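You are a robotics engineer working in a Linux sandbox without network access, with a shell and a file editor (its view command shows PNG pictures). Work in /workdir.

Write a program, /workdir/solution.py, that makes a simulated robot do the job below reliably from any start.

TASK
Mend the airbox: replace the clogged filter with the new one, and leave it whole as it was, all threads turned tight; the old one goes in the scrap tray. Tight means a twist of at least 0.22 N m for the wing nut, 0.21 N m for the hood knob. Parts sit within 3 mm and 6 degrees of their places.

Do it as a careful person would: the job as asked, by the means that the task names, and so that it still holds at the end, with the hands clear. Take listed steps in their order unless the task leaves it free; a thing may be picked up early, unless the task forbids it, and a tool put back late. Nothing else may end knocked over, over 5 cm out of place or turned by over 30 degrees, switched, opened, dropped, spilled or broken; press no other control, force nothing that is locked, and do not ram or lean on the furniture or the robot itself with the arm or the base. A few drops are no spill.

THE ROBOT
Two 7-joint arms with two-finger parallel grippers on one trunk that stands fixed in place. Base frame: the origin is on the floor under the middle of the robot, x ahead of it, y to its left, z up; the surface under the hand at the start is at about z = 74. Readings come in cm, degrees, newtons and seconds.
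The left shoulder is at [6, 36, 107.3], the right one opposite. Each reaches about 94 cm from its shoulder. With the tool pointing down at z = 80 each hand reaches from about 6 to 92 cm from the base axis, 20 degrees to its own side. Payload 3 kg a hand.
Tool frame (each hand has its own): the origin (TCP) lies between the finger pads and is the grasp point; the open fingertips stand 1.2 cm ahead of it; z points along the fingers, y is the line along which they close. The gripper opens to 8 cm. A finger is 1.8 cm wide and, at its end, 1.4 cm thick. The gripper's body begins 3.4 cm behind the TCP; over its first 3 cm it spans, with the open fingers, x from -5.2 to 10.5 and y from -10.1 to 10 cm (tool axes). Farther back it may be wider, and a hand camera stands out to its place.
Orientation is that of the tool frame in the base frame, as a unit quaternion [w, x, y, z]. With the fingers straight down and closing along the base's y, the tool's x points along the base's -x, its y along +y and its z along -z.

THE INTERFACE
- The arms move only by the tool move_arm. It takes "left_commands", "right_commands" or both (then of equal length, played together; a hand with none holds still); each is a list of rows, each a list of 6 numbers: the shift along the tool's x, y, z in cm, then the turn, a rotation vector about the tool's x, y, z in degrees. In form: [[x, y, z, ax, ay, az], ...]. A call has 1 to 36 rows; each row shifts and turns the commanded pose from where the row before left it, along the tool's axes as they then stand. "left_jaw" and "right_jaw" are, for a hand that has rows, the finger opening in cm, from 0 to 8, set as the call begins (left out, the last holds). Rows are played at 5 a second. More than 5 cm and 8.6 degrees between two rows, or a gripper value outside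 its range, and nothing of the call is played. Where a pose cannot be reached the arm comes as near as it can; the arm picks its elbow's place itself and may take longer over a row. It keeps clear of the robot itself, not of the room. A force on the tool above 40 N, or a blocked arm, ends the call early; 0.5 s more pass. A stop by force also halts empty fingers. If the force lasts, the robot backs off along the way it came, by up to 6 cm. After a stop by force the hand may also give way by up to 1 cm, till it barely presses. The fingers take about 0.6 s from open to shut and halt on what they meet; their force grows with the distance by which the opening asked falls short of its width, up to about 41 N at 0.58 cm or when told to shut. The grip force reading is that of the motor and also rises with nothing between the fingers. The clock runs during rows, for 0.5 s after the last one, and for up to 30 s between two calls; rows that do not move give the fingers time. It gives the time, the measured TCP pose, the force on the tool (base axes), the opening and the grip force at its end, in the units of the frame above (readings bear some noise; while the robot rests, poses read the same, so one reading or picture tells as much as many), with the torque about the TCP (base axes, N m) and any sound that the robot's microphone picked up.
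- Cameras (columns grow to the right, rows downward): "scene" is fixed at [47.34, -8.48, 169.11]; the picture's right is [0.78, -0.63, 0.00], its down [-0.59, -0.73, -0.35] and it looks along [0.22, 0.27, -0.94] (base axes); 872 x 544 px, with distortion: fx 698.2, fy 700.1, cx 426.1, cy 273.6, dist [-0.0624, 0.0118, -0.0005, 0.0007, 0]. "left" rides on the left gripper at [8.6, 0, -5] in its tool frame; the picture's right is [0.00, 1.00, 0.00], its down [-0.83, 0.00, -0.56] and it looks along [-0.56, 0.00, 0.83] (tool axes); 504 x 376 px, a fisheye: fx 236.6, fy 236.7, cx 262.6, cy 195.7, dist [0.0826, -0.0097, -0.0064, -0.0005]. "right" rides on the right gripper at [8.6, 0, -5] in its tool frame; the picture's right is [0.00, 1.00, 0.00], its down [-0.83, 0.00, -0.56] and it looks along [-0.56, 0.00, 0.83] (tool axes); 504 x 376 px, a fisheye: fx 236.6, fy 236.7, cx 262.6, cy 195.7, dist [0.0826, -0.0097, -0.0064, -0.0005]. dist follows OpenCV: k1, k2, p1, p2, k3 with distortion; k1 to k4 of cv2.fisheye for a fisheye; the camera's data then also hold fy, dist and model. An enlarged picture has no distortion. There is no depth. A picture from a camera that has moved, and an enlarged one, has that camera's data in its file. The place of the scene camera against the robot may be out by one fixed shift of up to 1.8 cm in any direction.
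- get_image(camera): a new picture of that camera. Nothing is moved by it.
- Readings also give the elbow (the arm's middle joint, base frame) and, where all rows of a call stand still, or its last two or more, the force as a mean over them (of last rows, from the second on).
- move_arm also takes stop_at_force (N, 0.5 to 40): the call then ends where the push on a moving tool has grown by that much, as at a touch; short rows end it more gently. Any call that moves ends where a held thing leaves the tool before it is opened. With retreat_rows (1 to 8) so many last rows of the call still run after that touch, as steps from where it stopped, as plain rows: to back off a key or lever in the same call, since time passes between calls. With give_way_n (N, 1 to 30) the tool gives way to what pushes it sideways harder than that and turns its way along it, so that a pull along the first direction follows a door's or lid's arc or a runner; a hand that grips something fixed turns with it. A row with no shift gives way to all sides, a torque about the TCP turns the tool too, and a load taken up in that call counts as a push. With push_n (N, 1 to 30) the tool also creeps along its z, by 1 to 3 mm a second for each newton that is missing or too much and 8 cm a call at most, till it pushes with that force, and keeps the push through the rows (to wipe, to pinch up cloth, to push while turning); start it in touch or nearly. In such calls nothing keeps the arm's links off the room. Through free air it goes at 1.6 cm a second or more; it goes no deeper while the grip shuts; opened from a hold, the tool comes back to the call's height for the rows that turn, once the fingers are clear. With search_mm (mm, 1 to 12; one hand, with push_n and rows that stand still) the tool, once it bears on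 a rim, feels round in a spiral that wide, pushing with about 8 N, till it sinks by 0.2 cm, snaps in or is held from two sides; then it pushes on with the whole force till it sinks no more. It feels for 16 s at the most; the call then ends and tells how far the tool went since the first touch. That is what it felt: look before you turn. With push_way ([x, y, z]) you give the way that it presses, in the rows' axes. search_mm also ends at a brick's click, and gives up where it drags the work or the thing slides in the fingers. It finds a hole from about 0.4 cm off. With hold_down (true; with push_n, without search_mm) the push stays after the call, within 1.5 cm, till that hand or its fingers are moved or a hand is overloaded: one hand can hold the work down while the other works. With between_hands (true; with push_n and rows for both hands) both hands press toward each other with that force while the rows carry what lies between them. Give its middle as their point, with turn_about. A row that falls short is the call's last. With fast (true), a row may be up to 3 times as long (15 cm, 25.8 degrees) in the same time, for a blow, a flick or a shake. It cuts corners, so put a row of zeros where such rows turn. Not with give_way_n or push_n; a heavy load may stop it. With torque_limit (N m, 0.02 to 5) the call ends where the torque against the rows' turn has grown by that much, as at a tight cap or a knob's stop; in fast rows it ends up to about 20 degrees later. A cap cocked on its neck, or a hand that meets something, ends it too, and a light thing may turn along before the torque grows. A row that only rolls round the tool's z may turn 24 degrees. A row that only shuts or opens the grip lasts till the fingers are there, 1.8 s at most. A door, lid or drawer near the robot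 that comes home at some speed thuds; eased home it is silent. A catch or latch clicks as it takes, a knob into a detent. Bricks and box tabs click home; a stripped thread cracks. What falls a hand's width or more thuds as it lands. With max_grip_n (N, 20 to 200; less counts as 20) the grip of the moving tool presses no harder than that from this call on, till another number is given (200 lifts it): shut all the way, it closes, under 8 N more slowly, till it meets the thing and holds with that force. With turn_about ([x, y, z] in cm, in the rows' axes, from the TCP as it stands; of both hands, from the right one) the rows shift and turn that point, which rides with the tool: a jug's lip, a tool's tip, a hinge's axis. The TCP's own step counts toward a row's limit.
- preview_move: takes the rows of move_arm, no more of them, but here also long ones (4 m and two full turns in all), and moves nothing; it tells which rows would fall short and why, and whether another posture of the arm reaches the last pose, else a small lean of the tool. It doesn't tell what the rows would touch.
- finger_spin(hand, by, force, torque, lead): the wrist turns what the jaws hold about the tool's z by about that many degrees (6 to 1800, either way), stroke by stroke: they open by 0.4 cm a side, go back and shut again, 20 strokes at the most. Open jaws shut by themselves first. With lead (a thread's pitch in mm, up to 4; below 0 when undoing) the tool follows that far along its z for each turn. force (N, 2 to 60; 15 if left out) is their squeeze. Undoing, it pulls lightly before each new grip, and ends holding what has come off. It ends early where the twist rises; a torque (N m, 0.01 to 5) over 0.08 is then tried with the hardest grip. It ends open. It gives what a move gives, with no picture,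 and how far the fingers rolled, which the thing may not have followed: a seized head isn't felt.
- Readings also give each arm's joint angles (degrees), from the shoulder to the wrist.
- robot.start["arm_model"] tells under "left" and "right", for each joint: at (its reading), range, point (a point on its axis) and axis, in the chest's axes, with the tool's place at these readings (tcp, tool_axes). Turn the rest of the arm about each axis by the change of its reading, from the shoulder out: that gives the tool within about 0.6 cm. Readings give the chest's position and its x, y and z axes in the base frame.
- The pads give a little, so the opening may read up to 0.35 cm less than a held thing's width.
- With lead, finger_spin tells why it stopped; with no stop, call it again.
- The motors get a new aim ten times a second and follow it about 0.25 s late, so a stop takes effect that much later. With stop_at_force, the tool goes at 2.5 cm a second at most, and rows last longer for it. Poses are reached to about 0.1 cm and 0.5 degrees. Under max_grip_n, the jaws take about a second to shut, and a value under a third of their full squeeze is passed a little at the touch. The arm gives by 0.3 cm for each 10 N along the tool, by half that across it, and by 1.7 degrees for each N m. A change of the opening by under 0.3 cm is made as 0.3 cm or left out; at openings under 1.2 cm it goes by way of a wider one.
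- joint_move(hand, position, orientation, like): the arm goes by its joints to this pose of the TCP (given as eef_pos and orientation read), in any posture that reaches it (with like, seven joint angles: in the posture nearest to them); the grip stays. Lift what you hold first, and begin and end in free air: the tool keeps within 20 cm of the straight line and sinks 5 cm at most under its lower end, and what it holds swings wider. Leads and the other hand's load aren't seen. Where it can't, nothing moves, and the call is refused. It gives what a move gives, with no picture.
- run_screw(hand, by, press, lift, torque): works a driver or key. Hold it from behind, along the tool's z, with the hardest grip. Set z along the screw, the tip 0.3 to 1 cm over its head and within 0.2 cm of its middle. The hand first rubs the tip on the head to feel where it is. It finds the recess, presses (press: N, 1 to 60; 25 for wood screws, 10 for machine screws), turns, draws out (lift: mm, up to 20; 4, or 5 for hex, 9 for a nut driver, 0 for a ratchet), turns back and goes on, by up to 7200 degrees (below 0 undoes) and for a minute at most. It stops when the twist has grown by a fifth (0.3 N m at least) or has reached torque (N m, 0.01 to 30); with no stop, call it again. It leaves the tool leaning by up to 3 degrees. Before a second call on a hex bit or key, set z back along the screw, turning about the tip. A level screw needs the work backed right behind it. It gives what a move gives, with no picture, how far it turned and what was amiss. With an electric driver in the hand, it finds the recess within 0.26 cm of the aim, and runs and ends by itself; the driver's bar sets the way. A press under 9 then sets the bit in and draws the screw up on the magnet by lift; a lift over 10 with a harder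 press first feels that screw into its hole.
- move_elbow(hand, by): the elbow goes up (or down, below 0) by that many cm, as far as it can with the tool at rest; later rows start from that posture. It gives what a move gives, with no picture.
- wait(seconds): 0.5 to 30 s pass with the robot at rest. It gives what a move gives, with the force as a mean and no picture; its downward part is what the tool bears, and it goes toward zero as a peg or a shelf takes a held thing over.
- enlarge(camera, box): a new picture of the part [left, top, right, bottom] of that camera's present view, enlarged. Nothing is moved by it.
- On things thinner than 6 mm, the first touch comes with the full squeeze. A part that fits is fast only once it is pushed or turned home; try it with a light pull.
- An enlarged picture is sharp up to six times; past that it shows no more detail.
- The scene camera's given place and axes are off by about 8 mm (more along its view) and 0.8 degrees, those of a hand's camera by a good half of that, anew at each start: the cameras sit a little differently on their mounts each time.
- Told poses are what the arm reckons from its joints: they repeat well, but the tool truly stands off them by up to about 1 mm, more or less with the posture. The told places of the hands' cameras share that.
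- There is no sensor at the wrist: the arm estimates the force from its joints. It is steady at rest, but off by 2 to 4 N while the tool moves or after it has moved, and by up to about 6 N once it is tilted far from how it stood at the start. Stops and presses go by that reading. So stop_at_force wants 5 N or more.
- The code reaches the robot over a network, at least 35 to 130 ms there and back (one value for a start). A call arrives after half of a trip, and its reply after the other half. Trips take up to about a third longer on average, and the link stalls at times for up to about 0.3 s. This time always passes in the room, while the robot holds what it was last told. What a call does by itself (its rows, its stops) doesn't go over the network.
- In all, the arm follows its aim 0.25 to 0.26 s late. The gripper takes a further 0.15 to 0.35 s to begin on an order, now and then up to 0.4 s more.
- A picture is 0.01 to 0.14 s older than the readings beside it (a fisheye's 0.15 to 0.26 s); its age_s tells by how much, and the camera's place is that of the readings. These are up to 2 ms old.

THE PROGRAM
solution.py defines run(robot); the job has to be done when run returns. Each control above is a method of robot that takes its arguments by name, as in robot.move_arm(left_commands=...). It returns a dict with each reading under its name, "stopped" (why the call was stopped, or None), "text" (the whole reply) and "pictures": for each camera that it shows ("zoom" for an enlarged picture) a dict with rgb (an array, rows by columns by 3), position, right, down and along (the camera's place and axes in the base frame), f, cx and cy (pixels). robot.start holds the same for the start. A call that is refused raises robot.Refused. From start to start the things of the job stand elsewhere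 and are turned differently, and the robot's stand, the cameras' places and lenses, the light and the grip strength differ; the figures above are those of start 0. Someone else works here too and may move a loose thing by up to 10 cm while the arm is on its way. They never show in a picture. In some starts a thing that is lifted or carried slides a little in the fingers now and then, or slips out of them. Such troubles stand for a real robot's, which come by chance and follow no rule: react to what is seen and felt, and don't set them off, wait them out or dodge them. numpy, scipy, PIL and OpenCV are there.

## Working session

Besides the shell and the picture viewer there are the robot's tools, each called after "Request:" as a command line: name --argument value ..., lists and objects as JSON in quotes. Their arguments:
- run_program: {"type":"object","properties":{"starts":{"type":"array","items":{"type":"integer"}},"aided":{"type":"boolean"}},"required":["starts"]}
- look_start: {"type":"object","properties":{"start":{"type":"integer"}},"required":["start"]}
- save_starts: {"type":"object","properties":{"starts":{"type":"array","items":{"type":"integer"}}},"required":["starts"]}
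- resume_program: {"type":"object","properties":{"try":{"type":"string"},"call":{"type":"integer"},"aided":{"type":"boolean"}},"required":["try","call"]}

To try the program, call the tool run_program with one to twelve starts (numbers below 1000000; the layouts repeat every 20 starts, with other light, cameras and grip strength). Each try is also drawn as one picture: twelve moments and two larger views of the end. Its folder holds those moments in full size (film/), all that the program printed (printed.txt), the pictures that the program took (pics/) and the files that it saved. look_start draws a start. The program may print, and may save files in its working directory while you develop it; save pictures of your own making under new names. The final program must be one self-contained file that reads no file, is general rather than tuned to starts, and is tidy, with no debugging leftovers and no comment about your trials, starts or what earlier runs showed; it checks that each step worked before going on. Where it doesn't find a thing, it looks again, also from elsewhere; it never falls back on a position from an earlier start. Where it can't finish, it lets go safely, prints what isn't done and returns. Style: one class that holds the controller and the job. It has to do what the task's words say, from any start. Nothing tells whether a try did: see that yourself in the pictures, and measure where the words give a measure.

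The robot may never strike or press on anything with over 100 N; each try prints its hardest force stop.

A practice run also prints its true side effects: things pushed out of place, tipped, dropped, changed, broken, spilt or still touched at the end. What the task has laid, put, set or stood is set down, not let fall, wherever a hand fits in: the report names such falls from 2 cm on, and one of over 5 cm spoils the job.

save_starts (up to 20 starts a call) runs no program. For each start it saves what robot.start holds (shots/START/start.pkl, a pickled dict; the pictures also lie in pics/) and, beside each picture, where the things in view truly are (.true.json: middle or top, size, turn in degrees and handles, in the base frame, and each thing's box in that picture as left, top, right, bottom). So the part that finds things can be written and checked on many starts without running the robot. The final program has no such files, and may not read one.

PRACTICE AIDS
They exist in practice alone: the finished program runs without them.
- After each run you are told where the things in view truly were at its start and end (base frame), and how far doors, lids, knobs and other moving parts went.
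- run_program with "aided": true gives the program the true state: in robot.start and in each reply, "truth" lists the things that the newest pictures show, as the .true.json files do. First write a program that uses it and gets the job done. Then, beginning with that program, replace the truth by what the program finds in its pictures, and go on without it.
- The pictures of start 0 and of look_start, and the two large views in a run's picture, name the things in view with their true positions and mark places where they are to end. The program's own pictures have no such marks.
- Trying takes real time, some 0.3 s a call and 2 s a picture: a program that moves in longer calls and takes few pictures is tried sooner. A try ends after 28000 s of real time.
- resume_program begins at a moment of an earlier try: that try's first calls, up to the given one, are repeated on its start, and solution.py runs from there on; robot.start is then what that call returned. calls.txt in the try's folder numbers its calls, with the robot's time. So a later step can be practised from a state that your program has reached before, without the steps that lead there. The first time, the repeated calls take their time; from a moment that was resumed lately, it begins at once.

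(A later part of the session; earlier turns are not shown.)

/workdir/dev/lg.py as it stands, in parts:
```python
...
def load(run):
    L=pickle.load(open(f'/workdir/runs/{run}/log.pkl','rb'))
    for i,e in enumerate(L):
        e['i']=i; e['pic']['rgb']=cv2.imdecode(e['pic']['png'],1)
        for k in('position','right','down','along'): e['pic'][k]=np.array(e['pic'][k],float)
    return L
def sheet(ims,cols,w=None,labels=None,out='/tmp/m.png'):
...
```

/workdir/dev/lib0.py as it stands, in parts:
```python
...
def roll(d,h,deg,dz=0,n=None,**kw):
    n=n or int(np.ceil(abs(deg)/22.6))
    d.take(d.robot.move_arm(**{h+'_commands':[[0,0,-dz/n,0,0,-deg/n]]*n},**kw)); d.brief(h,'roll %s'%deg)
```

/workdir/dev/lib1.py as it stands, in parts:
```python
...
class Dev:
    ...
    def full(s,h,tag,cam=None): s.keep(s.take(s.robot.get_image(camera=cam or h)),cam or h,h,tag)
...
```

```bash
cd /workdir; cat > dev/vis.py <<'E'
import numpy as np, cv2
from types import SimpleNamespace as NS
from scipy.spatial.transform import Rotation
np.set_printoptions(precision=3, suppress=True, linewidth=200)
def rot(axes,*deg): return Rotation.from_euler(axes, deg if len(deg)>1 else deg[0], degrees=True).as_matrix()
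def frame(p=(0,0,0),R=np.eye(3)):
    T=np.eye(4); T[:3,:3]=R; T[:3,3]=p; return T
def apply(T,x): return x@T[:3,:3].T+T[:3,3]
def nudge(v): return frame(v[:3],Rotation.from_rotvec(v[3:6],degrees=True).as_matrix())
def oval(half,profile,n=12):
    t=np.linspace(-np.pi/2,np.pi/2,n+1)
    side=np.repeat([1,-1],n+1); c=np.r_[np.cos(t),-np.cos(t)]; s=np.r_[np.sin(t),-np.sin(t)]
    return np.array([np.c_[half*side+r*c,r*s,np.full(len(c),z)] for r,z in profile])
def star(outline,lobes,profile):
    t=np.radians([a+360*k/lobes for k in range(lobes) for a,_ in outline]); r=np.array([r for _,r in outline]*lobes)
    return np.array([np.c_[k*r*np.cos(t),k*r*np.sin(t),np.full(len(t),z)] for k,z in profile])
def slab(outline,half):
    o=np.array(outline,float); m=o.mean(0)
    return np.array([np.insert(m+(o-m)*k,1,y,axis=1) for k,y in ((0,half),(1,half),(1,-half),(0,-half))])
def mesh(*lofts,keep=None):
    Q,N,E,A=[],[],[],[]
    for v in lofts:
        nx,up=np.roll(v,-1,1),np.roll(v,-1,0)
        q=np.stack([v,nx,np.roll(nx,-1,0),up],2)
        n=np.cross(q[:,:,2]-q[:,:,0],q[:,:,3]-q[:,:,1])
        if np.sum(n*v)<0: q,n=q[:,:,::-1],-n
        area=np.linalg.norm(n,axis=2,keepdims=True); n=n/np.maximum(area,1e-9); 
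        flat=area[...,0]<1e-7
        # a collapsed face takes its neighbour's normal
        nb=np.roll(n,-1,1); n2=np.where(flat[...,None],nb,n)
        Q.append(q[~flat]); 
        N.append(n[~flat])
        E+= [np.stack([v,nx],2).reshape(-1,2,3),np.stack([v,up],2).reshape(-1,2,3)]
        A+= [np.stack([n,np.roll(n,1,0)],2).reshape(-1,2,3),np.stack([n2,np.roll(n2,1,1)],2).reshape(-1,2,3)]
    Q,N,E,A=map(np.concatenate,(Q,N,E,A))
    if keep is None: keep=(np.linalg.norm(A,axis=2).min(1)>.5)&(np.linalg.norm(E[:,1]-E[:,0],axis=1)>1e-6)&((A[:,0]*A[:,1]).sum(1)<.9999)
    return NS(quads=Q,normals=N,edges=E[keep],faces=A[keep],keep=keep)
def camera_frame(pic):
    u,_,v=np.linalg.svd(np.array([pic['right'],pic['down'],pic['along']]).T); return frame(pic['position'],u@v)
def project(pic,C,x):
    q=(x-C[:3,3])@C[:3,:3]
    if pic.get('model')=='fisheye':
        r=np.hypot(q[...,0],q[...,1])+1e-9; th=np.arctan2(r,q[...,2]); k=pic['dist']; s=th*(1+k[0]*th**2+k[1]*th**4+k[2]*th**6+k[3]*th**8)/r
    else:
        s=1/np.maximum(q[...,2],1e-3)
        if pic.get('dist'): r2=(q[...,0]**2+q[...,1]**2)*s*s; s=s*(1+pic['dist'][0]*r2+pic['dist'][1]*r2*r2)
    return np.stack([pic['cx']+pic['f']*s*q[...,0],pic['cy']+pic.get('fy',pic['f'])*s*q[...,1]],-1)
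def hidden(eye,x,bodies):
    out=np.zeros(len(x),bool)
    for m,T in bodies:
        I=np.linalg.inv(T); e=apply(I,eye); d=apply(I,x)-e
        q=m.quads-e; k=(q[:,0]*m.normals).sum(1); front=k<0; q,n,k=q[front],m.normals[front],k[front]
        w=np.cross(np.roll(q,-1,1),q)
        inside=((d@w.reshape(-1,3).T).reshape(len(d),-1,4)>-1e-9).all(2)
        dn=d@n.T
        out|=(inside&(dn*(1-.06/np.linalg.norm(d,axis=1))[:,None]<k)).any(1)
    return out
def outline(pic,C,m,T,others=(),gap=7):
    eye=apply(np.linalg.inv(T),C[:3,3])
    front=((eye-m.edges[:,:1])*m.faces).sum(2)>0
    rim=front[:,0]!=front[:,1]
    idx=np.flatnonzero(rim|front.all(1)&((m.faces[:,0]*m.faces[:,1]).sum(1)<.8))
    u=project(pic,C,apply(T,m.edges[idx])); d=u[:,1]-u[:,0]; L=np.minimum(np.linalg.norm(d,axis=1),800)+1e-9
    cum=np.r_[0,np.cumsum(L)]; s=np.arange(gap/2,cum[-1],gap); j=np.searchsorted(cum,s)-1; t=(s-cum[j])/L[j]
    e=idx[j]; x=m.edges[e,0]+t[:,None]*(m.edges[e,1]-m.edges[e,0]); n=d[j][:,::-1]*[1,-1]; n/=np.linalg.norm(n,axis=1,keepdims=True)+1e-9
    w=apply(T,x); uv=project(pic,C,w); H,W=pic['rgb'].shape[:2]
    ok=(uv>3).all(1)&(uv<[W-4,H-4]).all(1); ok[ok]=~hidden(C[:3,3],w[ok],[(m,T),*others])
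    return NS(x=x[ok],uv=uv[ok],n=n[ok],rim=rim[e][ok],e=e[ok],t=t[ok])
def gradients(rgb):
    g=cv2.GaussianBlur(np.log(rgb.astype(np.float32)+25),(0,0),1.1)
    y=g.mean(2,keepdims=True); g=np.dstack([y,1.5*(g-y)])
    gx,gy=cv2.Sobel(g,-1,1,0)/8,cv2.Sobel(g,-1,0,1)/8
    return np.dstack([(gx*gx).sum(2),(gx*gy).sum(2),(gy*gy).sum(2)])
def profiles(G,o,reach):
    k=np.arange(-reach-1,reach+2); p=(o.uv[:,None]+k[:,None]*o.n[:,None]).astype(np.float32)
    g=cv2.remap(G,p[...,0],p[...,1],cv2.INTER_LINEAR)
    a,b=o.n[:,:1],o.n[:,1:]
    across=g[...,0]*a*a+2*g[...,1]*a*b+g[...,2]*b*b
    s=np.sqrt(np.maximum(across-4*(g[...,0]+g[...,2]-across),0))
    l,m,r=s[:,:-2],s[:,1:-1],s[:,2:]
    peak=(m>l)&(m>=r)
    return peak*m*m/(m*m+.012**2), k[1:-1]+np.clip(.5*(r-l)/np.maximum(2*m-l-r,1e-9),-.5,.5)
def match(G,o,sigma):
    s,k=profiles(G,o,int(3*sigma)+1); w=s*np.exp(-.5*(k/sigma)**2); t=w.sum(1)
    return (w*k).sum(1)/(t+1e-9), t/(t+.25), w.max(1)
def draw(pic,outs,scale=1):
    im=cv2.resize(pic['rgb'],None,fx=scale,fy=scale,interpolation=cv2.INTER_CUBIC)
    for o in outs:
        for u,r in zip(o.uv,o.rim): cv2.circle(im,tuple(np.round(((u+.5)*scale-.5)*16).astype(int)),16,(0,0,255) if r else (255,0,255),-1,cv2.LINE_AA,4)
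    return im
E
cat > dev/shapes.py <<'E'
from vis import *
P0={
'hood':dict(a=2.0,r=2.9,rt=2.9,h=7.9,c=.2,cz=.2,hole=.375,th=.25),
'filter':dict(a=1.9,r=2.2,h=4.6,cap=.3,rp=2.1,slot=1.1),
'plate':dict(a=1.6,r=2.1,z0=.4,z1=.6,ab=.85,rb=.95,h=1.6,hole=.45),
'nut':dict(r=.75,h=.75,hole=.4,t=.2,x0=.6,z0=.1,x1=1.7,z1=.9,z2=1.5,x2=1.15,z3=.75),
'knob':dict(r=1.55,w=5.,r1=1.36,r2=1.33,w1=16.,z0=.5,h=1.8,k=.9,cz=.15,hub=.9),
'base':dict(a=2.0,r=3.35,z0=3.8,z1=4.8,ri=3.05,zf=4.2,rs=.37,zs=10.9,rt=.25,h=13.0,sa=1.9,sr=.95,sz=4.75,si=.65),
}
def lofts(name,p):
    p=NS(**p)
    if name=='hood': return [oval(p.a,[(p.r,0),(p.rt,p.h-p.cz),(p.rt-p.c,p.h)])[:3].tolist()+oval(0,[(p.hole,p.h),(p.hole,p.h-p.th)]).tolist()+oval(p.a,[(p.r-.2,p.h-p.th),(p.r-.2,0)]).tolist()]
    if name=='filter': return [oval(p.a,[(p.r,0),(p.r,p.cap),(p.rp,p.cap),(p.rp,p.h-p.cap),(p.r,p.h-p.cap),(p.r,p.h),(p.slot,p.h),(p.slot,0)])]
    if name=='plate': return [np.r_[oval(1.9,[(1.,0),(1.,p.z0)]),oval(p.a,[(p.r,p.z0),(p.r,p.z1)]),oval(p.ab,[(p.rb,p.z1),(p.rb,p.h)]),oval(0,[(p.hole,p.h),(p.hole,0)])]]
    if name=='nut':
        w=slab([(p.x0,p.z0),(p.x1,p.z1),(p.x1,p.z2),(p.x2,p.z2),(p.x0,p.z3)],p.t)
        return [oval(0,[(p.r,0),(p.r,p.h),(p.hole,p.h),(p.hole,0)]),w,w*[-1,-1,1]]
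    if name=='knob': return [star([(-p.w,p.r),(p.w,p.r),(p.w1,p.r1),(180/7,p.r2),(360/7-p.w1,p.r1)],7,[(0,p.z0),(1,p.z0),(1,p.h-p.cz),(p.k,p.h),(0,p.h)]),oval(0,[(p.hub,0),(p.hub,p.z0+.01),(.25,p.z0+.01),(.25,0)])]
    if name=='base': return [oval(p.a,[(0,p.z0),(p.r,p.z0),(p.r,p.z1),(p.ri,p.z1),(p.ri,p.zf),(0,p.zf)]),oval(p.sa,[(p.sr,p.zf),(p.sr,p.sz),(p.si,p.sz),(p.si,p.zf)]),oval(0,[(0,p.zf),(p.rs,p.zf),(p.rs,p.zs),(p.rt,p.zs),(p.rt,p.h),(0,p.h)],8)]
def build(name,p,keep=None): return mesh(*[np.array(l) for l in lofts(name,p)],keep=keep)
NAMES={'hood knob':'knob','red airbox hood':'hood','wing nut':'nut','filter retaining plate':'plate','clogged filter':'filter','new filter':'filter','airbox base':'base'}
def true_pose(t): return frame([*t['centre'][:2],t['foot_top_z'][0]],rot('z',t['yaw']))
E
cat > dev/shapefit.py <<'E'
import sys,json; sys.path.insert(0,'/workdir/dev')
from shapes import *; import lg
from scipy.ndimage import gaussian_filter1d
def coarse(pic,C,m,T,G,others=(),span=.9):
    # search a shift of the body across the line of sight
    for sig,sp in ((3,span),(1.5,span/3)):
        o=outline(pic,C,m,T,others); w=apply(T,o.x); v=w.mean(0)-C[:3,3]; v/=np.linalg.norm(v); a=np.cross(v,C[:3,0]); a/=np.linalg.norm(a); b=np.cross(v,a)
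        J=np.array([((project(pic,C,w+.01*d)-o.uv)*o.n).sum(1)/.01 for d in (a,b,v)])
        R=int(np.abs(J).max()*sp*1.5)+2; s,k=profiles(G,o,R); s=np.minimum(gaussian_filter1d(s,sig,axis=1)*sig*2.5,1)
        g=np.linspace(-sp,sp,31); D=np.array(np.meshgrid(g,g,g[::5]*.7)).reshape(3,-1).T
        sc=(s[np.arange(len(w)),np.clip(np.round(D@J).astype(int)+R,0,2*R)]*np.where(o.rim,1,.4)).sum(1)
        T=frame(D[sc.argmax()]@[a,b,v])@T
    return T
def run(name,views,p,free,iters=(5,4,3,2,2,1.5,1.5,1.2),rsig=.5,others=None):
    for v in views:
        v.G=gradients(v.pic['rgb']); v.C=camera_frame(v.pic); v.oth=lambda T,v=v:[(m,T@X) for m,X in getattr(v,'rel',[])]
        v.T=coarse(v.pic,v.C,build(name,p),v.T,v.G,v.oth(v.T)); v.T0=v.T.copy()
    p00=dict(p)
    for sig in iters:
        m=build(name,p); dm=[(build(name,{**p,k:p[k]+1e-3},m.keep).edges-m.edges)/1e-3 for k in free]
        n=len(free)+6*len(views); H=np.zeros((n,n)); g=np.zeros(n)
        for i,v in enumerate(views):
            o=v.o=outline(v.pic,v.C,m,v.T,v.oth(v.T),5); r,w,best=match(v.G,o,sig); w=w*np.where(o.rim,1,.5); v.score=best[o.rim].mean()
            def dd(x): return ((project(v.pic,v.C,x)-o.uv)*o.n).sum(1)
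            J=np.zeros((len(r),n))
            for j,d in enumerate(dm): J[:,j]=dd(apply(v.T,o.x+1e-3*(d[o.e,0]*(1-o.t[:,None])+d[o.e,1]*o.t[:,None])))/1e-3
            for j in range(6): J[:,len(free)+6*i+j]=dd(apply(v.T@nudge(np.eye(6)[j]*1e-3),o.x))/1e-3
            H+=J.T@(J*w[:,None])/sig**2/5; g+=J.T@(r*w)/sig**2/5
            D=np.linalg.inv(v.T0)@v.T; cur=np.r_[D[:3,3],Rotation.from_matrix(D[:3,:3]).as_rotvec(degrees=True)]; pr=1/np.array([.5,.5,.5,rsig,rsig,3])**2
            sl=slice(len(free)+6*i,len(free)+6*i+6); H[sl,sl]+=np.diag(pr); g[sl]-=pr*cur
        for j,k in enumerate(free): s=3 if k in('w','w1') else .15; H[j,j]+=1/s**2; g[j]-=(p[k]-p00[k])/s**2
        x=np.linalg.solve(H,g); p={**p,**{k:p[k]+x[j] for j,k in enumerate(free)}}
        for i,v in enumerate(views): v.T=v.T@nudge(x[len(free)+6*i:][:6])
    print(name,{k:round(float(a),3) for k,a in p.items()}); print('scores',np.array([v.score for v in views]))
    return p
def views(tag,thing,runs=('020_start16','020_start7','020_start10')):
    out=[]
    for r in runs:
        for e in lg.load(r):
            if e['tag']==tag: out.append(NS(pic=e['pic'],T=true_pose(e['truth'][thing]),e=e,run=r))
    return out
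def show(V,idx,cols=3,scale=1): lg.sheet([draw(V[i].pic,[V[i].o],scale) for i in idx],cols)
E
cat > /tmp/t.py <<'E'
import sys; sys.path.insert(0,'/workdir/dev')
from shapefit import *
V=views('board red airbox hood','red airbox hood'); run('hood',V,P0['hood'],['a','rt','h','c','cz','hole','th'])
K=views('board hood knob','hood knob'); run('knob',K,P0['knob'],['w','r1','r2','w1','z0','k','cz'])
N=views('board wing nut','wing nut'); run('nut',N,P0['nut'],['r','h','hole','t','z0','z1','z2','x2','z3'])
lg.sheet([draw(v.pic,[v.o]) for v in [V[0],V[5],V[10],K[4],K[5],K[10],N[4],N[7],N[16]]],3)
E
time python3 /tmp/t.py
```

```text
hood {'a': 1.987, 'r': 2.9, 'rt': 2.782, 'h': 7.827, 'c': 0.063, 'cz': 0.216, 'hole': 0.278, 'th': -0.026}
scores [0.909 0.891 0.868 0.869 0.898 0.876 0.904 0.876 0.863 0.873 0.872 0.888]
knob {'r': 1.55, 'w': 5.265, 'r1': 1.374, 'r2': 1.326, 'w1': 16.329, 'z0': 0.522, 'h': 1.8, 'k': 0.885, 'cz': 0.217, 'hub': 0.9}
scores [0.25  0.219 0.192 0.286 0.207 0.321 0.278 0.233 0.154 0.263 0.26  0.293 0.129 0.202 0.197 0.278 0.233 0.225]
nut {'r': 0.773, 'h': 0.772, 'hole': 0.445, 't': 0.191, 'x0': 0.6, 'z0': 0.018, 'x1': 1.7, 'z1': 0.734, 'z2': 1.395, 'x2': 1.055, 'z3': 0.596}
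scores [0.821 0.823 0.755 0.777 0.72  0.712 0.789 0.808 0.74  0.786 0.684 0.674 0.815 0.785 0.749 0.791 0.681 0.688]
real	0m16.452s
user	0m23.976s
sys	0m0.840s
```

View /tmp/m.png

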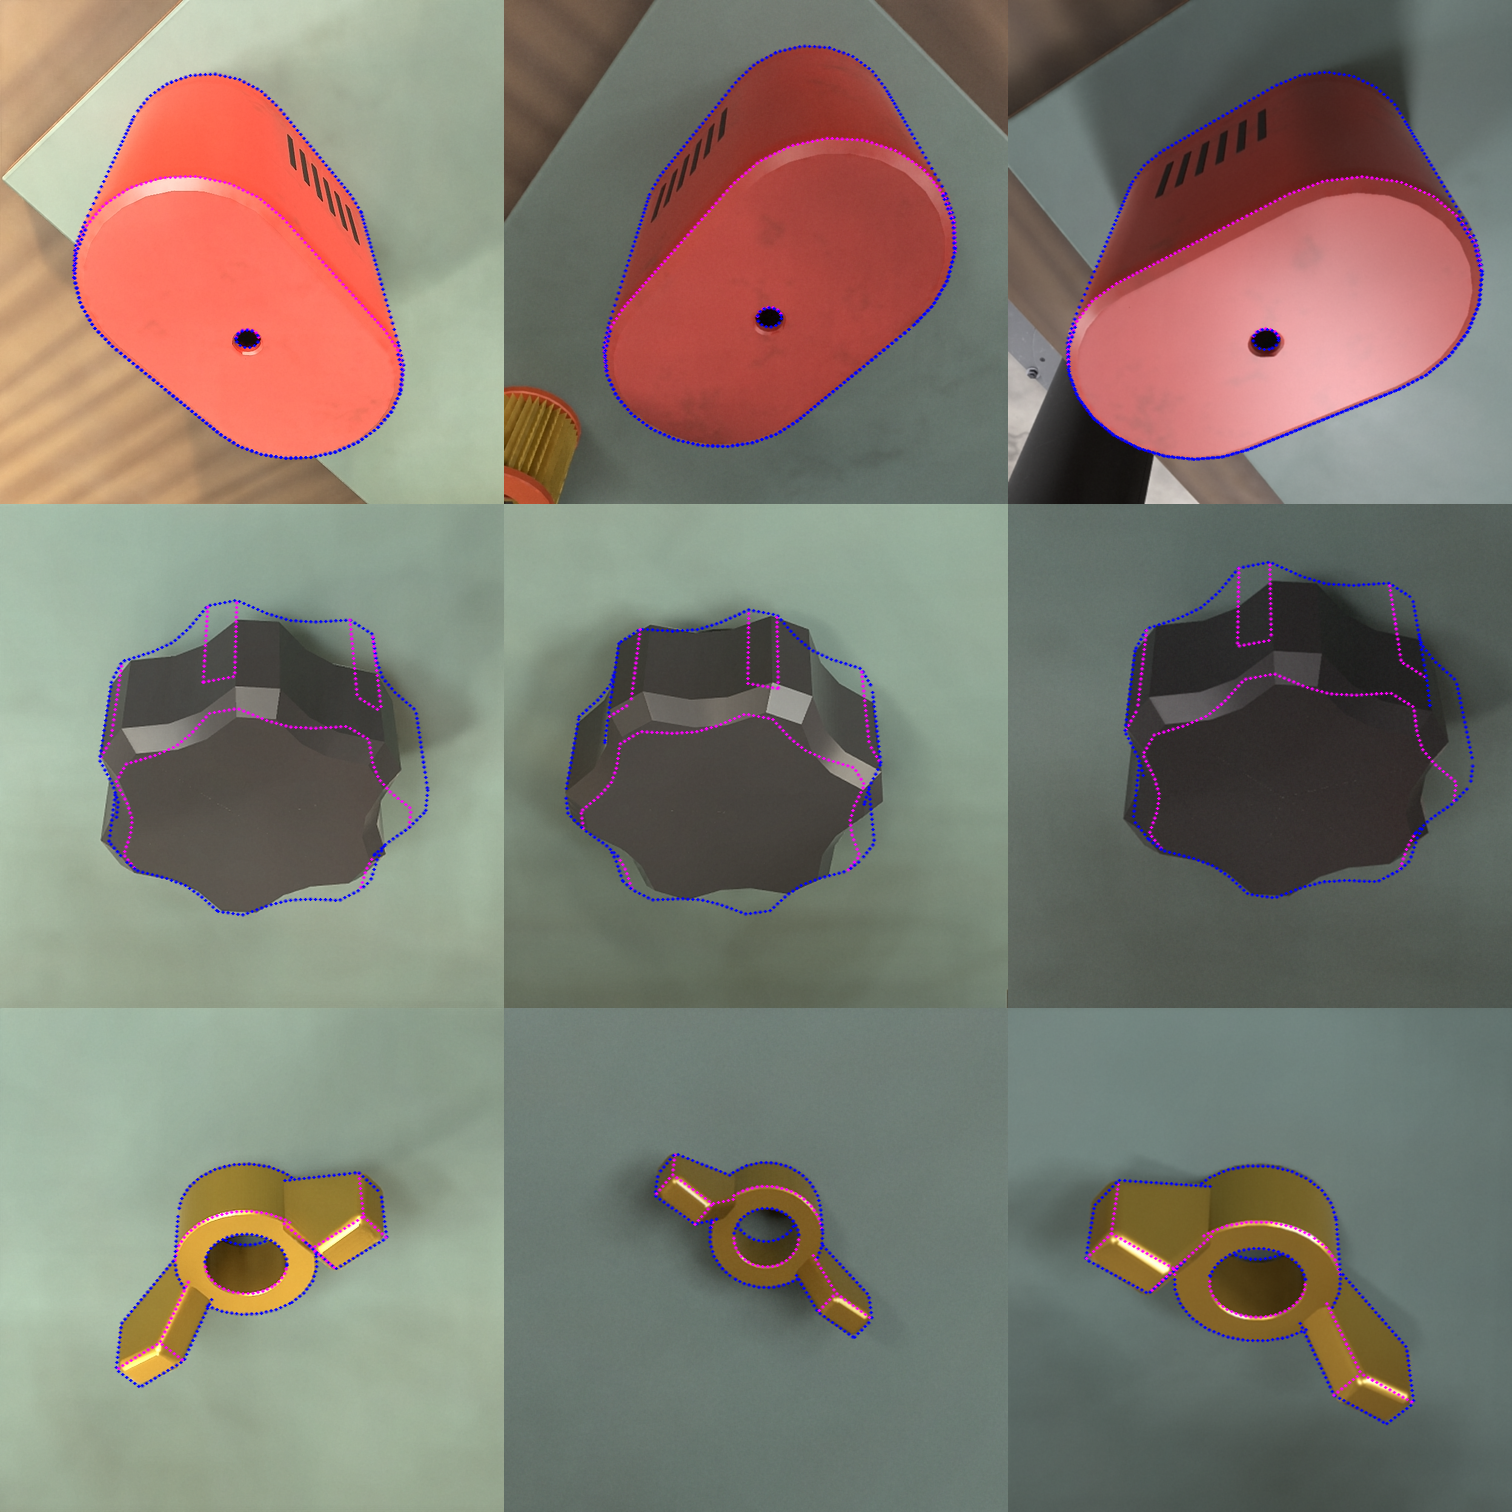

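```bash
cd /workdir; sed -i 's/(180\/7,p.r2),(360\/7-p.w1,p.r1)\],7,/(180\/p.n,p.r2),(360\/p.n-p.w1,p.r1)],p.n,/; s/'"'"'knob'"'"':dict(r=1.55,/'"'"'knob'"'"':dict(n=8,r=1.55,/' dev/shapes.py
cat > /tmp/t.py <<'E'
import sys; sys.path.insert(0,'/workdir/dev')
from shapefit import *
V=views('board red airbox hood','red airbox hood'); run('hood',V,{**P0['hood'],'rt':2.8,'hole':.33,'th':.2,'cz':.25},['a','rt','c','cz','hole','th'],iters=(3,2,2,1.5,1.5,1.2))
for n in (7,8):
  for ph in (0,.5):
    K=views('board hood knob','hood knob',['020_start7'])
    for k in K: k.T=k.T@frame(R=rot('z',ph*360/n))
    run('knob',K,{**P0['knob'],'n':n},['w','r1','r2','w1','z0','k','cz'])
F=views('board new filter','new filter',['020_start7','020_start16']); run('filter',F,P0['filter'],['a','cap','rp','slot','h'])
N=views('board filter retaining plate','filter retaining plate'); run('plate',N,P0['plate'],['a','z0','z1','ab','rb','hole'])
lg.sheet([draw(v.pic,[v.o]) for v in [V[0],K[4],K[0],F[0],F[3],F[5],N[4],N[7],N[16]]],3)
E
time python3 /tmp/t.py
```

```text
hood {'a': 1.98, 'r': 2.9, 'rt': 2.776, 'h': 7.9, 'c': 0.27, 'cz': 0.28, 'hole': 0.377, 'th': 0.396}
scores [0.895 0.878 0.875 0.822 0.898 0.879 0.887 0.834 0.824 0.831 0.838 0.824]
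knob {'n': 7.0, 'r': 1.55, 'w': 5.656, 'r1': 1.383, 'r2': 1.313, 'w1': 15.596, 'z0': 0.528, 'h': 1.8, 'k': 0.889, 'cz': 0.215, 'hub': 0.9}
scores [0.277 0.224 0.16  0.268 0.254 0.31 ]
knob {'n': 7.0, 'r': 1.55, 'w': 4.131, 'r1': 1.371, 'r2': 1.34, 'w1': 16.704, 'z0': 0.507, 'h': 1.8, 'k': 0.903, 'cz': 0.196, 'hub': 0.9}
scores [0.22  0.234 0.273 0.237 0.253 0.242]
knob {'n': 8.0, 'r': 1.55, 'w': 4.208, 'r1': 1.366, 'r2': 1.313, 'w1': 16.203, 'z0': 0.509, 'h': 1.8, 'k': 0.9, 'cz': 0.198, 'hub': 0.9}
scores [0.206 0.202 0.215 0.236 0.219 0.23 ]
knob {'n': 8.0, 'r': 1.55, 'w': 7.538, 'r1': 1.372, 'r2': 1.299, 'w1': 15.628, 'z0': 0.531, 'h': 1.8, 'k': 0.882, 'cz': 0.208, 'hub': 0.9}
scores [0.219 0.213 0.193 0.208 0.226 0.233]
filter {'a': 1.882, 'r': 2.2, 'h': 4.488, 'cap': 0.02, 'rp': 2.19, 'slot': 1.091}
scores [0.816 0.837 0.806 0.694 0.743 0.762 0.846 0.826]
plate {'a': 1.912, 'r': 2.1, 'z0': 0.597, 'z1': 0.66, 'ab': 1.002, 'rb': 0.99, 'h': 1.6, 'hole': 0.46}
scores [0.762 0.852 0.712 0.722 0.732 0.699 0.796 0.856 0.808 0.674 0.647 0.754 0.869 0.795 0.681 0.776 0.759 0.808]
real	0m20.901s
user	0m30.038s
sys	0m0.905s
```

View /tmp/m.png

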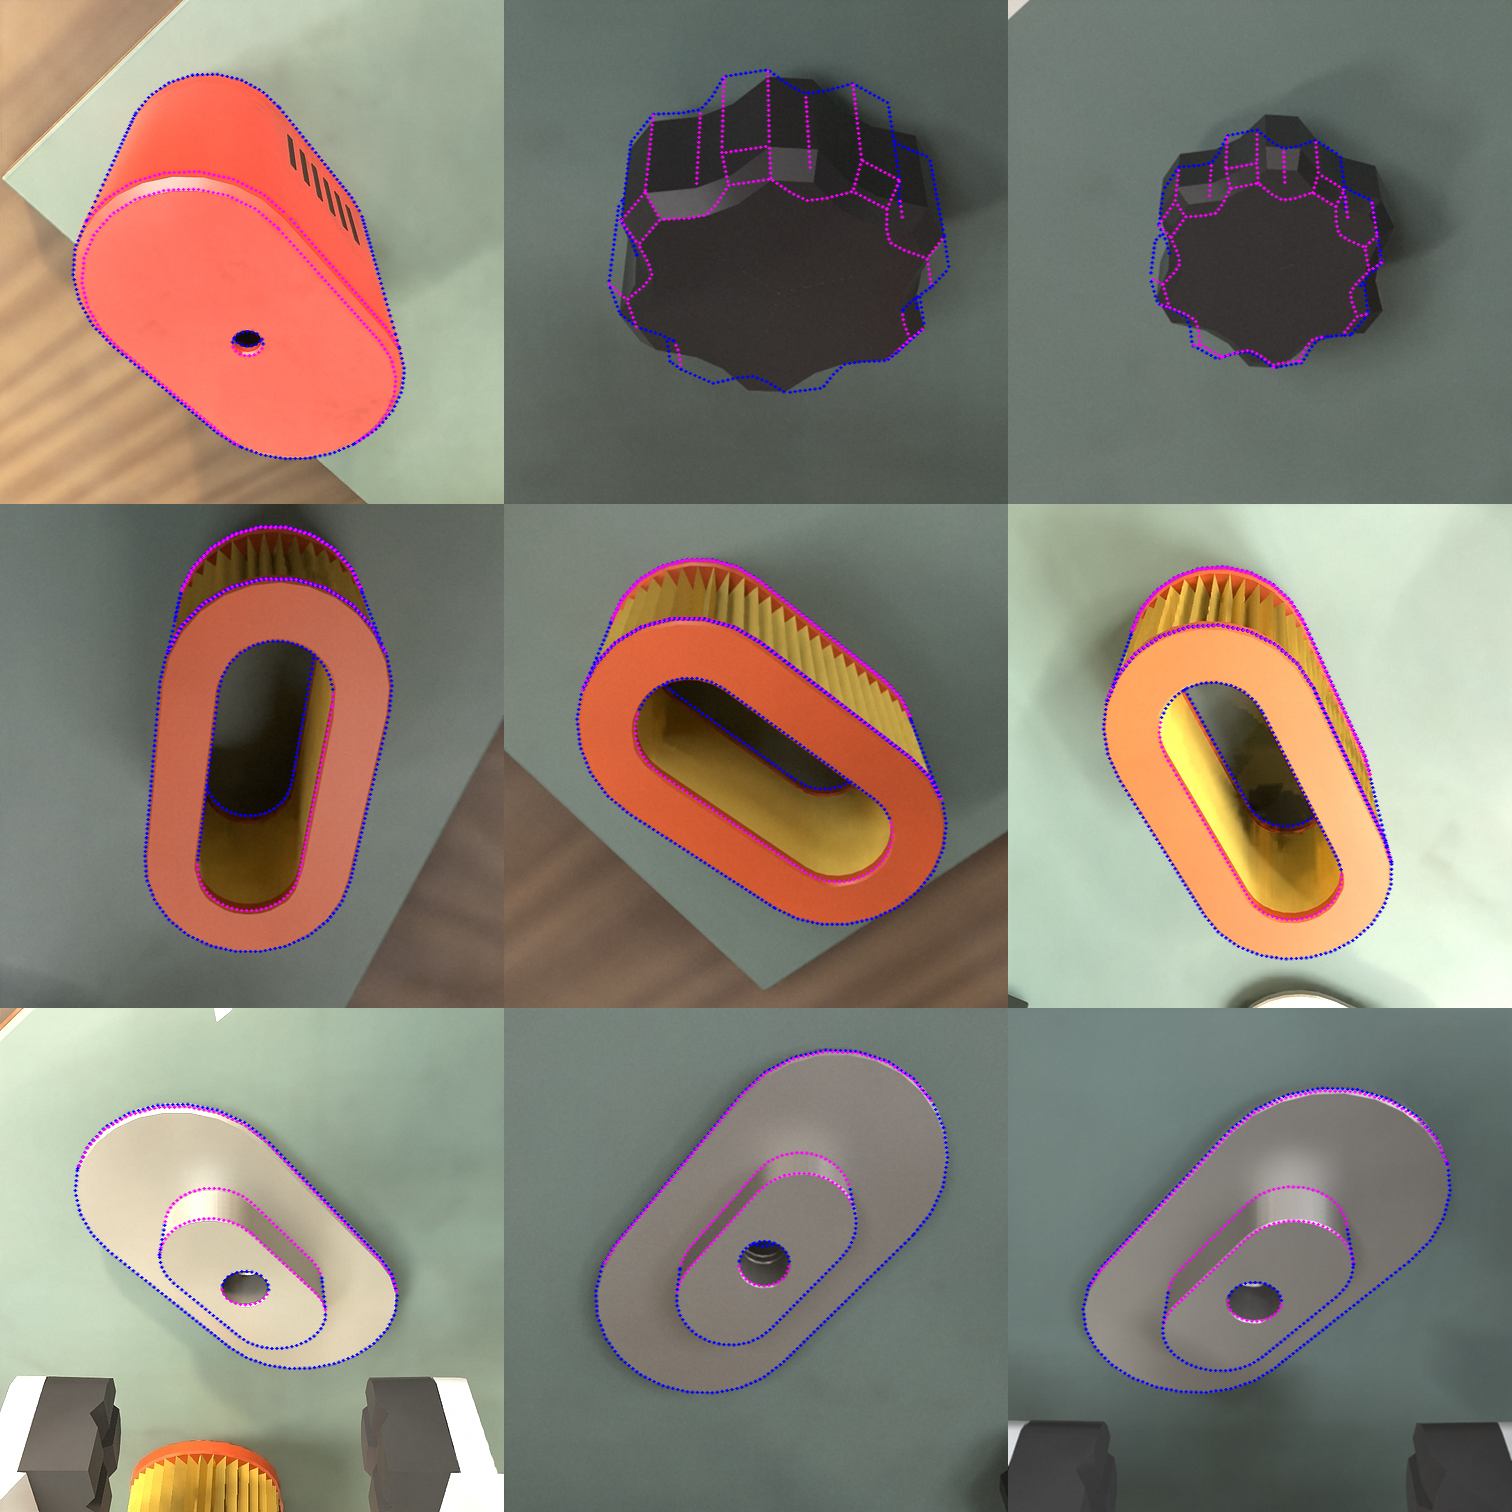

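```bash
cd /workdir; cat > /tmp/t.py <<'E'
import sys; sys.path.insert(0,'/workdir/dev')
from shapefit import *
for ph in (.5,0):
    K=views('board hood knob','hood knob')
    for k in K: k.T=k.T@frame(R=rot('z',ph*60))
    p=run('knob',K,{**P0['knob'],'n':6,'w':7,'w1':18,'r1':1.33,'r2':1.27},['w','r1','r2','w1','z0','k','cz'],iters=(8,6,5,4,3,2,2,1.5,1.5,1.2))
    if np.mean([k.score for k in K])>.5: break
R=['020_start7','020_start16']
F=views('board new filter','new filter',R)+views('pre new filter','new filter',R)+views('gripped new filter','new filter',R); run('filter',F,{**P0['filter'],'cap':.25},['a','cap','rp','slot','h'],iters=(3,2,2,1.5,1.5,1.2))
B=views('bare','airbox base',R); run('base',B,P0['base'],['a','z0','z1','ri','rs','zs','rt','h','sa','sr','sz','si'],iters=(6,5,4,3,3,2,2,1.5,1.5,1.2))
lg.sheet([draw(v.pic,[v.o]) for v in [K[4],K[11],F[0],F[9],F[11],B[0],B[3],B[4],B[6]]],3)
E
time python3 /tmp/t.py
```

```text
knob {'n': 6.0, 'r': 1.55, 'w': 6.599, 'r1': 1.419, 'r2': 1.304, 'w1': 16.836, 'z0': 0.516, 'h': 1.8, 'k': 0.89, 'cz': 0.248, 'hub': 0.9}
scores [0.123 0.168 0.122 0.171 0.196 0.168 0.149 0.154 0.109 0.197 0.204 0.123 0.14  0.174 0.129 0.157 0.164 0.201]
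knob {'n': 6.0, 'r': 1.55, 'w': 7.52, 'r1': 1.306, 'r2': 1.292, 'w1': 22.153, 'z0': 0.629, 'h': 1.8, 'k': 0.877, 'cz': 0.204, 'hub': 0.9}
scores [0.909 0.957 0.925 0.936 0.903 0.878 0.901 0.916 0.888 0.901 0.844 0.889 0.941 0.931 0.916 0.948 0.832 0.176]
filter {'a': 1.895, 'r': 2.2, 'h': 4.543, 'cap': 0.238, 'rp': 2.137, 'slot': 1.095}
scores [0.909 0.876 0.888 0.881 0.882 0.896 0.865 0.873 0.827 0.758 0.361 0.433]
base {'a': 2.037, 'r': 3.35, 'z0': 3.718, 'z1': 4.659, 'ri': 3.081, 'zf': 4.2, 'rs': 0.389, 'zs': 10.868, 'rt': 0.242, 'h': 13.051, 'sa': 1.942, 'sr': 1.015, 'sz': 4.44, 'si': 0.744}
scores [0.66  0.694 0.692 0.684 0.666 0.706 0.7   0.673]
real	0m19.824s
user	0m28.827s
sys	0m0.890s
```

View /tmp/m.png

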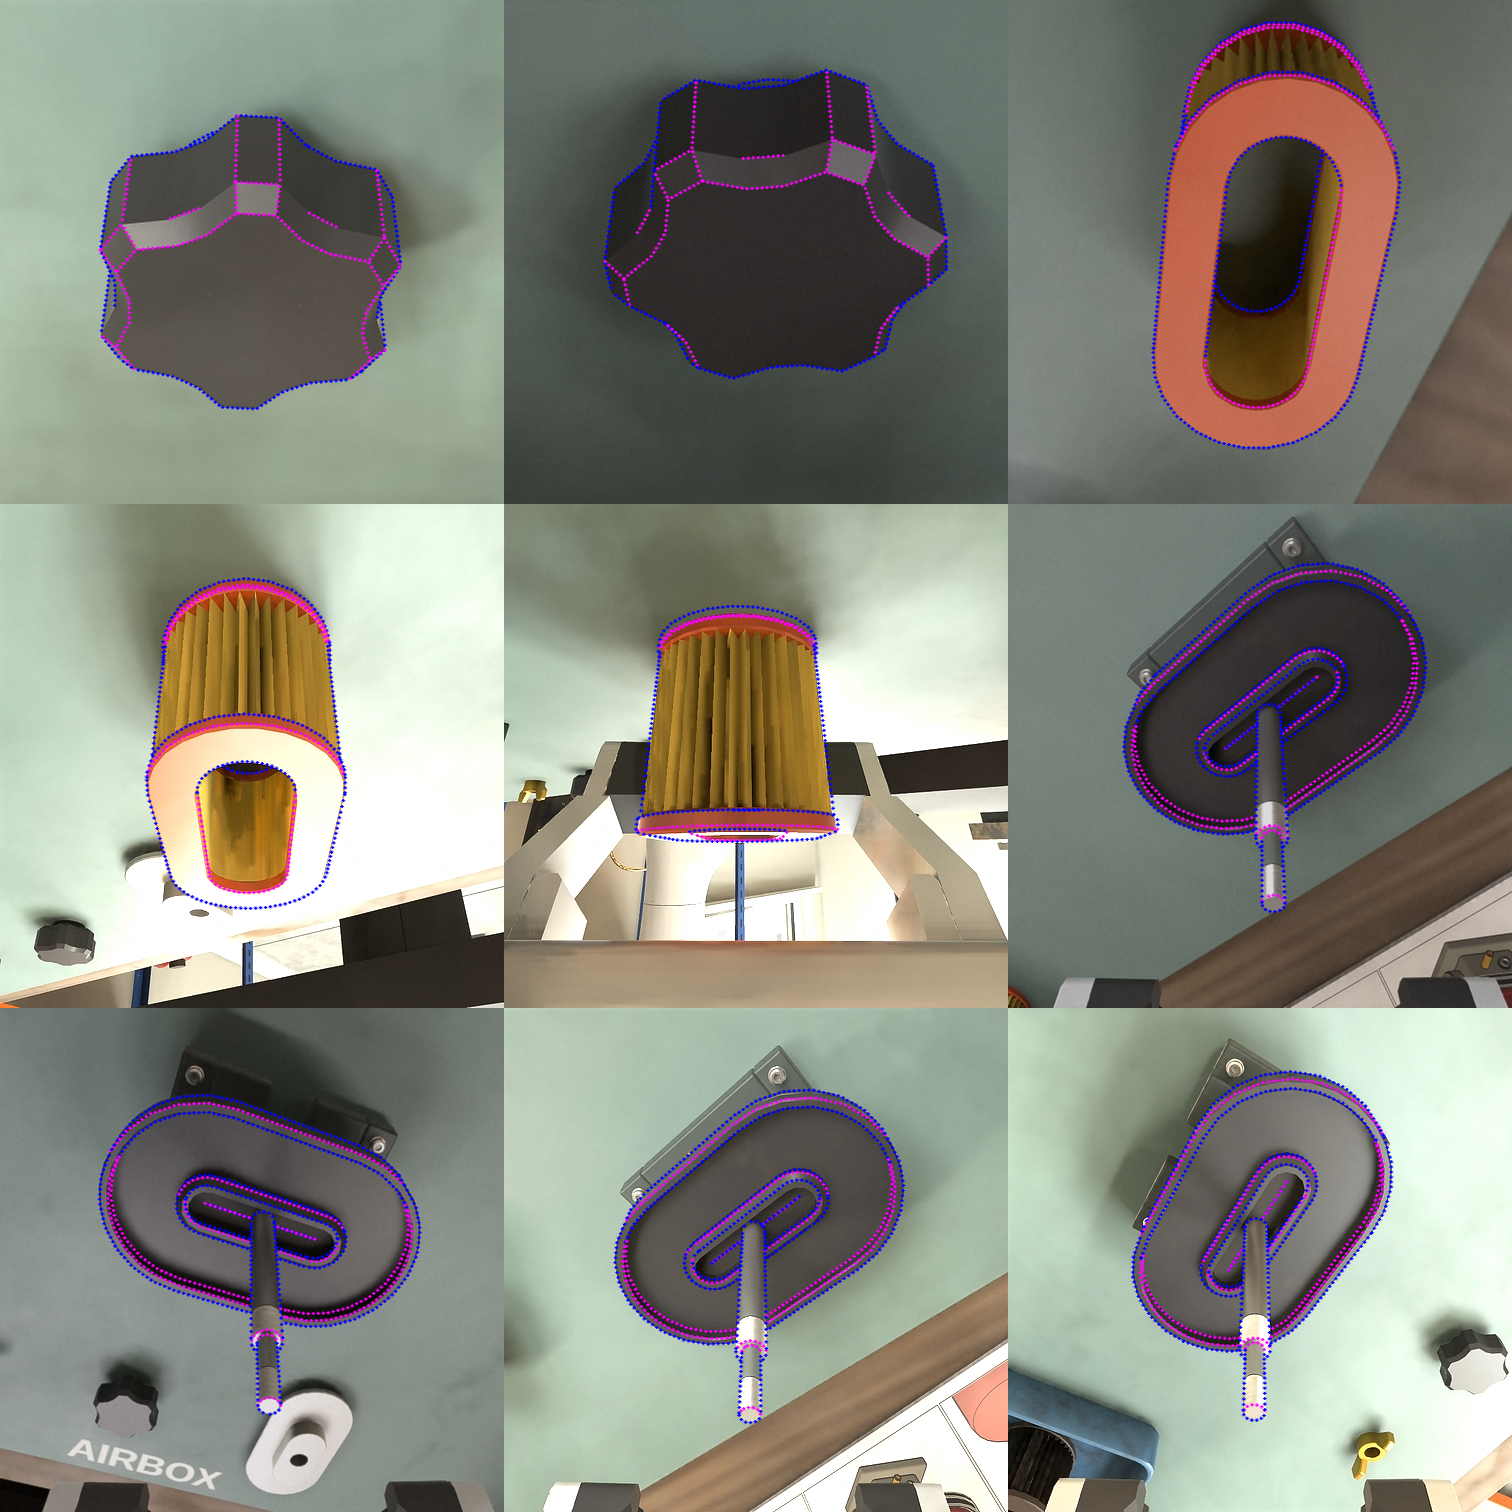

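```bash
cd /workdir; python3 - <<'E'
import re
s=open('dev/vis.py').read()
s=s.replace("np.c_[half*side+r*c,r*s,np.full(len(c),z)]","np.c_[(r>0)*half*side+r*c,r*s,np.full(len(c),z)]")
open('dev/vis.py','w').write(s)
s=open('dev/shapes.py').read()
s=re.sub(r"P0=\{.*?\n\}\n","""P0={
'hood':dict(n=12,a=1.98,r=2.9,rt=2.78,h=7.9,c=.25,cz=.25,hole=.35,th=.3),
'filter':dict(n=12,a=1.9,r=2.2,h=4.6,cap=.25,rp=2.13,slot=1.1),
'plate':dict(n=12,a=1.9,r=2.1,z0=.45,z1=.6,ab=1.0,rb=1.0,h=1.6,hole=.46),
'nut':dict(r=.77,h=.78,hole=.44,t=.19,x0=.6,z0=.02,x1=1.7,z1=.75,z2=1.42,x2=1.06,z3=.6),
'knob':dict(n=6,r=1.55,w=7.5,r1=1.31,r2=1.29,w1=22.,z0=.63,h=1.8,k=.877,cz=.2,hub=.9),
'base':dict(n=12,a=2.03,r=3.35,z0=3.7,z1=4.66,ri=3.08,zf=4.2,rs=.39,zs=10.87,rt=.245,h=13.0,sa=1.94,sr=1.0,sz=4.45,si=.75),
}
""",s,flags=re.S)
s=s.replace("def lofts(name,p):\n    p=NS(**p)\n","import vis\ndef lofts(name,p):\n    p=NS(**p); oval=lambda a,pr,n=None: vis.oval(a,pr,n or int(getattr(p,'n',12)))\n")
open('dev/shapes.py','w').write(s)
E
cat > /tmp/t.py <<'E'
import sys; sys.path.insert(0,'/workdir/dev')
from shapefit import *
R=['020_start7','020_start16']
for n in (8,10,12,16):
    V=views('board red airbox hood','red airbox hood',R); run('hood',V,{**P0['hood'],'n':n},['a','rt','c','cz','hole','th'],iters=(3,2,1.5,1,.8))
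for n in (8,10,12,16):
    V=views('board new filter','new filter',R); run('filter',V,{**P0['filter'],'n':n},['a','cap','rp','slot','h'],iters=(3,2,1.5,1,.8))
for n in (8,10,12,16):
    V=views('board filter retaining plate','filter retaining plate',R); run('plate',V,{**P0['plate'],'n':n},['a','z0','z1','ab','rb','hole'],iters=(3,2,1.5,1,.8))
for n in (8,10,12,16):
    V=views('bare','airbox base',R); run('base',V,{**P0['base'],'n':n},['a','z0','z1','ri','rs','zs','rt','h','sa','sr','sz','si'],iters=(3,2,1.5,1,.8))
E
time python3 /tmp/t.py
```

```text
hood {'n': 8.0, 'a': 2.016, 'r': 2.9, 'rt': 2.748, 'h': 7.9, 'c': 0.237, 'cz': 0.213, 'hole': 0.382, 'th': 0.388}
scores [0.72  0.713 0.725 0.674 0.719 0.715 0.728 0.665]
hood {'n': 10.0, 'a': 2.001, 'r': 2.9, 'rt': 2.742, 'h': 7.9, 'c': 0.239, 'cz': 0.214, 'hole': 0.377, 'th': 0.383}
scores [0.788 0.75  0.79  0.73  0.764 0.777 0.75  0.72 ]
hood {'n': 12.0, 'a': 1.994, 'r': 2.9, 'rt': 2.738, 'h': 7.9, 'c': 0.24, 'cz': 0.217, 'hole': 0.376, 'th': 0.382}
scores [0.817 0.79  0.799 0.737 0.776 0.792 0.782 0.717]
hood {'n': 16.0, 'a': 1.987, 'r': 2.9, 'rt': 2.732, 'h': 7.9, 'c': 0.237, 'cz': 0.214, 'hole': 0.376, 'th': 0.383}
scores [0.803 0.795 0.806 0.761 0.796 0.795 0.775 0.749]
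filter {'n': 8.0, 'a': 1.897, 'r': 2.2, 'h': 4.462, 'cap': 0.149, 'rp': 2.176, 'slot': 1.088}
scores [0.733 0.636 0.747 0.704 0.658 0.712 0.658 0.734]
filter {'n': 10.0, 'a': 1.891, 'r': 2.2, 'h': 4.461, 'cap': 0.182, 'rp': 2.17, 'slot': 1.09}
scores [0.793 0.696 0.797 0.774 0.701 0.763 0.731 0.798]
filter {'n': 12.0, 'a': 1.887, 'r': 2.2, 'h': 4.46, 'cap': 0.193, 'rp': 2.163, 'slot': 1.091}
scores [0.832 0.714 0.817 0.788 0.725 0.794 0.74  0.806]
filter {'n': 16.0, 'a': 1.885, 'r': 2.2, 'h': 4.468, 'cap': 0.196, 'rp': 2.166, 'slot': 1.092}
scores [0.822 0.722 0.837 0.806 0.752 0.797 0.76  0.826]
plate {'n': 8.0, 'a': 1.931, 'r': 2.1, 'z0': 0.626, 'z1': 0.652, 'ab': 1.012, 'rb': 0.985, 'h': 1.6, 'hole': 0.462}
scores [0.549 0.623 0.558 0.638 0.586 0.612 0.535 0.617 0.536 0.508 0.532 0.651]
plate {'n': 10.0, 'a': 1.919, 'r': 2.1, 'z0': 0.622, 'z1': 0.65, 'ab': 1.006, 'rb': 0.984, 'h': 1.6, 'hole': 0.46}
scores [0.575 0.663 0.585 0.692 0.675 0.722 0.559 0.671 0.566 0.531 0.581 0.757]
plate {'n': 12.0, 'a': 1.913, 'r': 2.1, 'z0': 0.622, 'z1': 0.648, 'ab': 1.003, 'rb': 0.984, 'h': 1.6, 'hole': 0.459}
scores [0.581 0.676 0.588 0.705 0.623 0.672 0.536 0.677 0.577 0.521 0.588 0.725]
plate {'n': 16.0, 'a': 1.911, 'r': 2.1, 'z0': 0.626, 'z1': 0.643, 'ab': 1.0, 'rb': 0.984, 'h': 1.6, 'hole': 0.458}
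scores [0.578 0.686 0.587 0.721 0.569 0.627 0.539 0.685 0.581 0.512 0.524 0.653]
base {'n': 8.0, 'a': 2.046, 'r': 3.35, 'z0': 3.563, 'z1': 4.537, 'ri': 3.089, 'zf': 4.2, 'rs': 0.393, 'zs': 10.742, 'rt': 0.244, 'h': 12.897, 'sa': 1.949, 'sr': 1.033, 'sz': 4.316, 'si': 0.737}
scores [0.592 0.346 0.584 0.614 0.601 0.621 0.605 0.635]
base {'n': 10.0, 'a': 2.048, 'r': 3.35, 'z0': 3.549, 'z1': 4.516, 'ri': 3.088, 'zf': 4.2, 'rs': 0.392, 'zs': 10.732, 'rt': 0.244, 'h': 12.898, 'sa': 1.952, 'sr': 1.033, 'sz': 4.302, 'si': 0.734}
scores [0.626 0.644 0.581 0.65  0.642 0.658 0.616 0.663]
base {'n': 12.0, 'a': 2.043, 'r': 3.35, 'z0': 3.518, 'z1': 4.484, 'ri': 3.091, 'zf': 4.2, 'rs': 0.392, 'zs': 10.708, 'rt': 0.244, 'h': 12.872, 'sa': 1.946, 'sr': 1.037, 'sz': 4.271, 'si': 0.732}
scores [0.653 0.681 0.577 0.653 0.673 0.709 0.626 0.663]
base {'n': 16.0, 'a': 2.039, 'r': 3.35, 'z0': 3.521, 'z1': 4.48, 'ri': 3.092, 'zf': 4.2, 'rs': 0.393, 'zs': 10.701, 'rt': 0.244, 'h': 12.874, 'sa': 1.944, 'sr': 1.038, 'sz': 4.266, 'si': 0.732}
scores [0.666 0.683 0.596 0.641 0.688 0.727 0.634 0.66 ]
real	0m41.792s
user	1m2.702s
sys	0m1.114s
```

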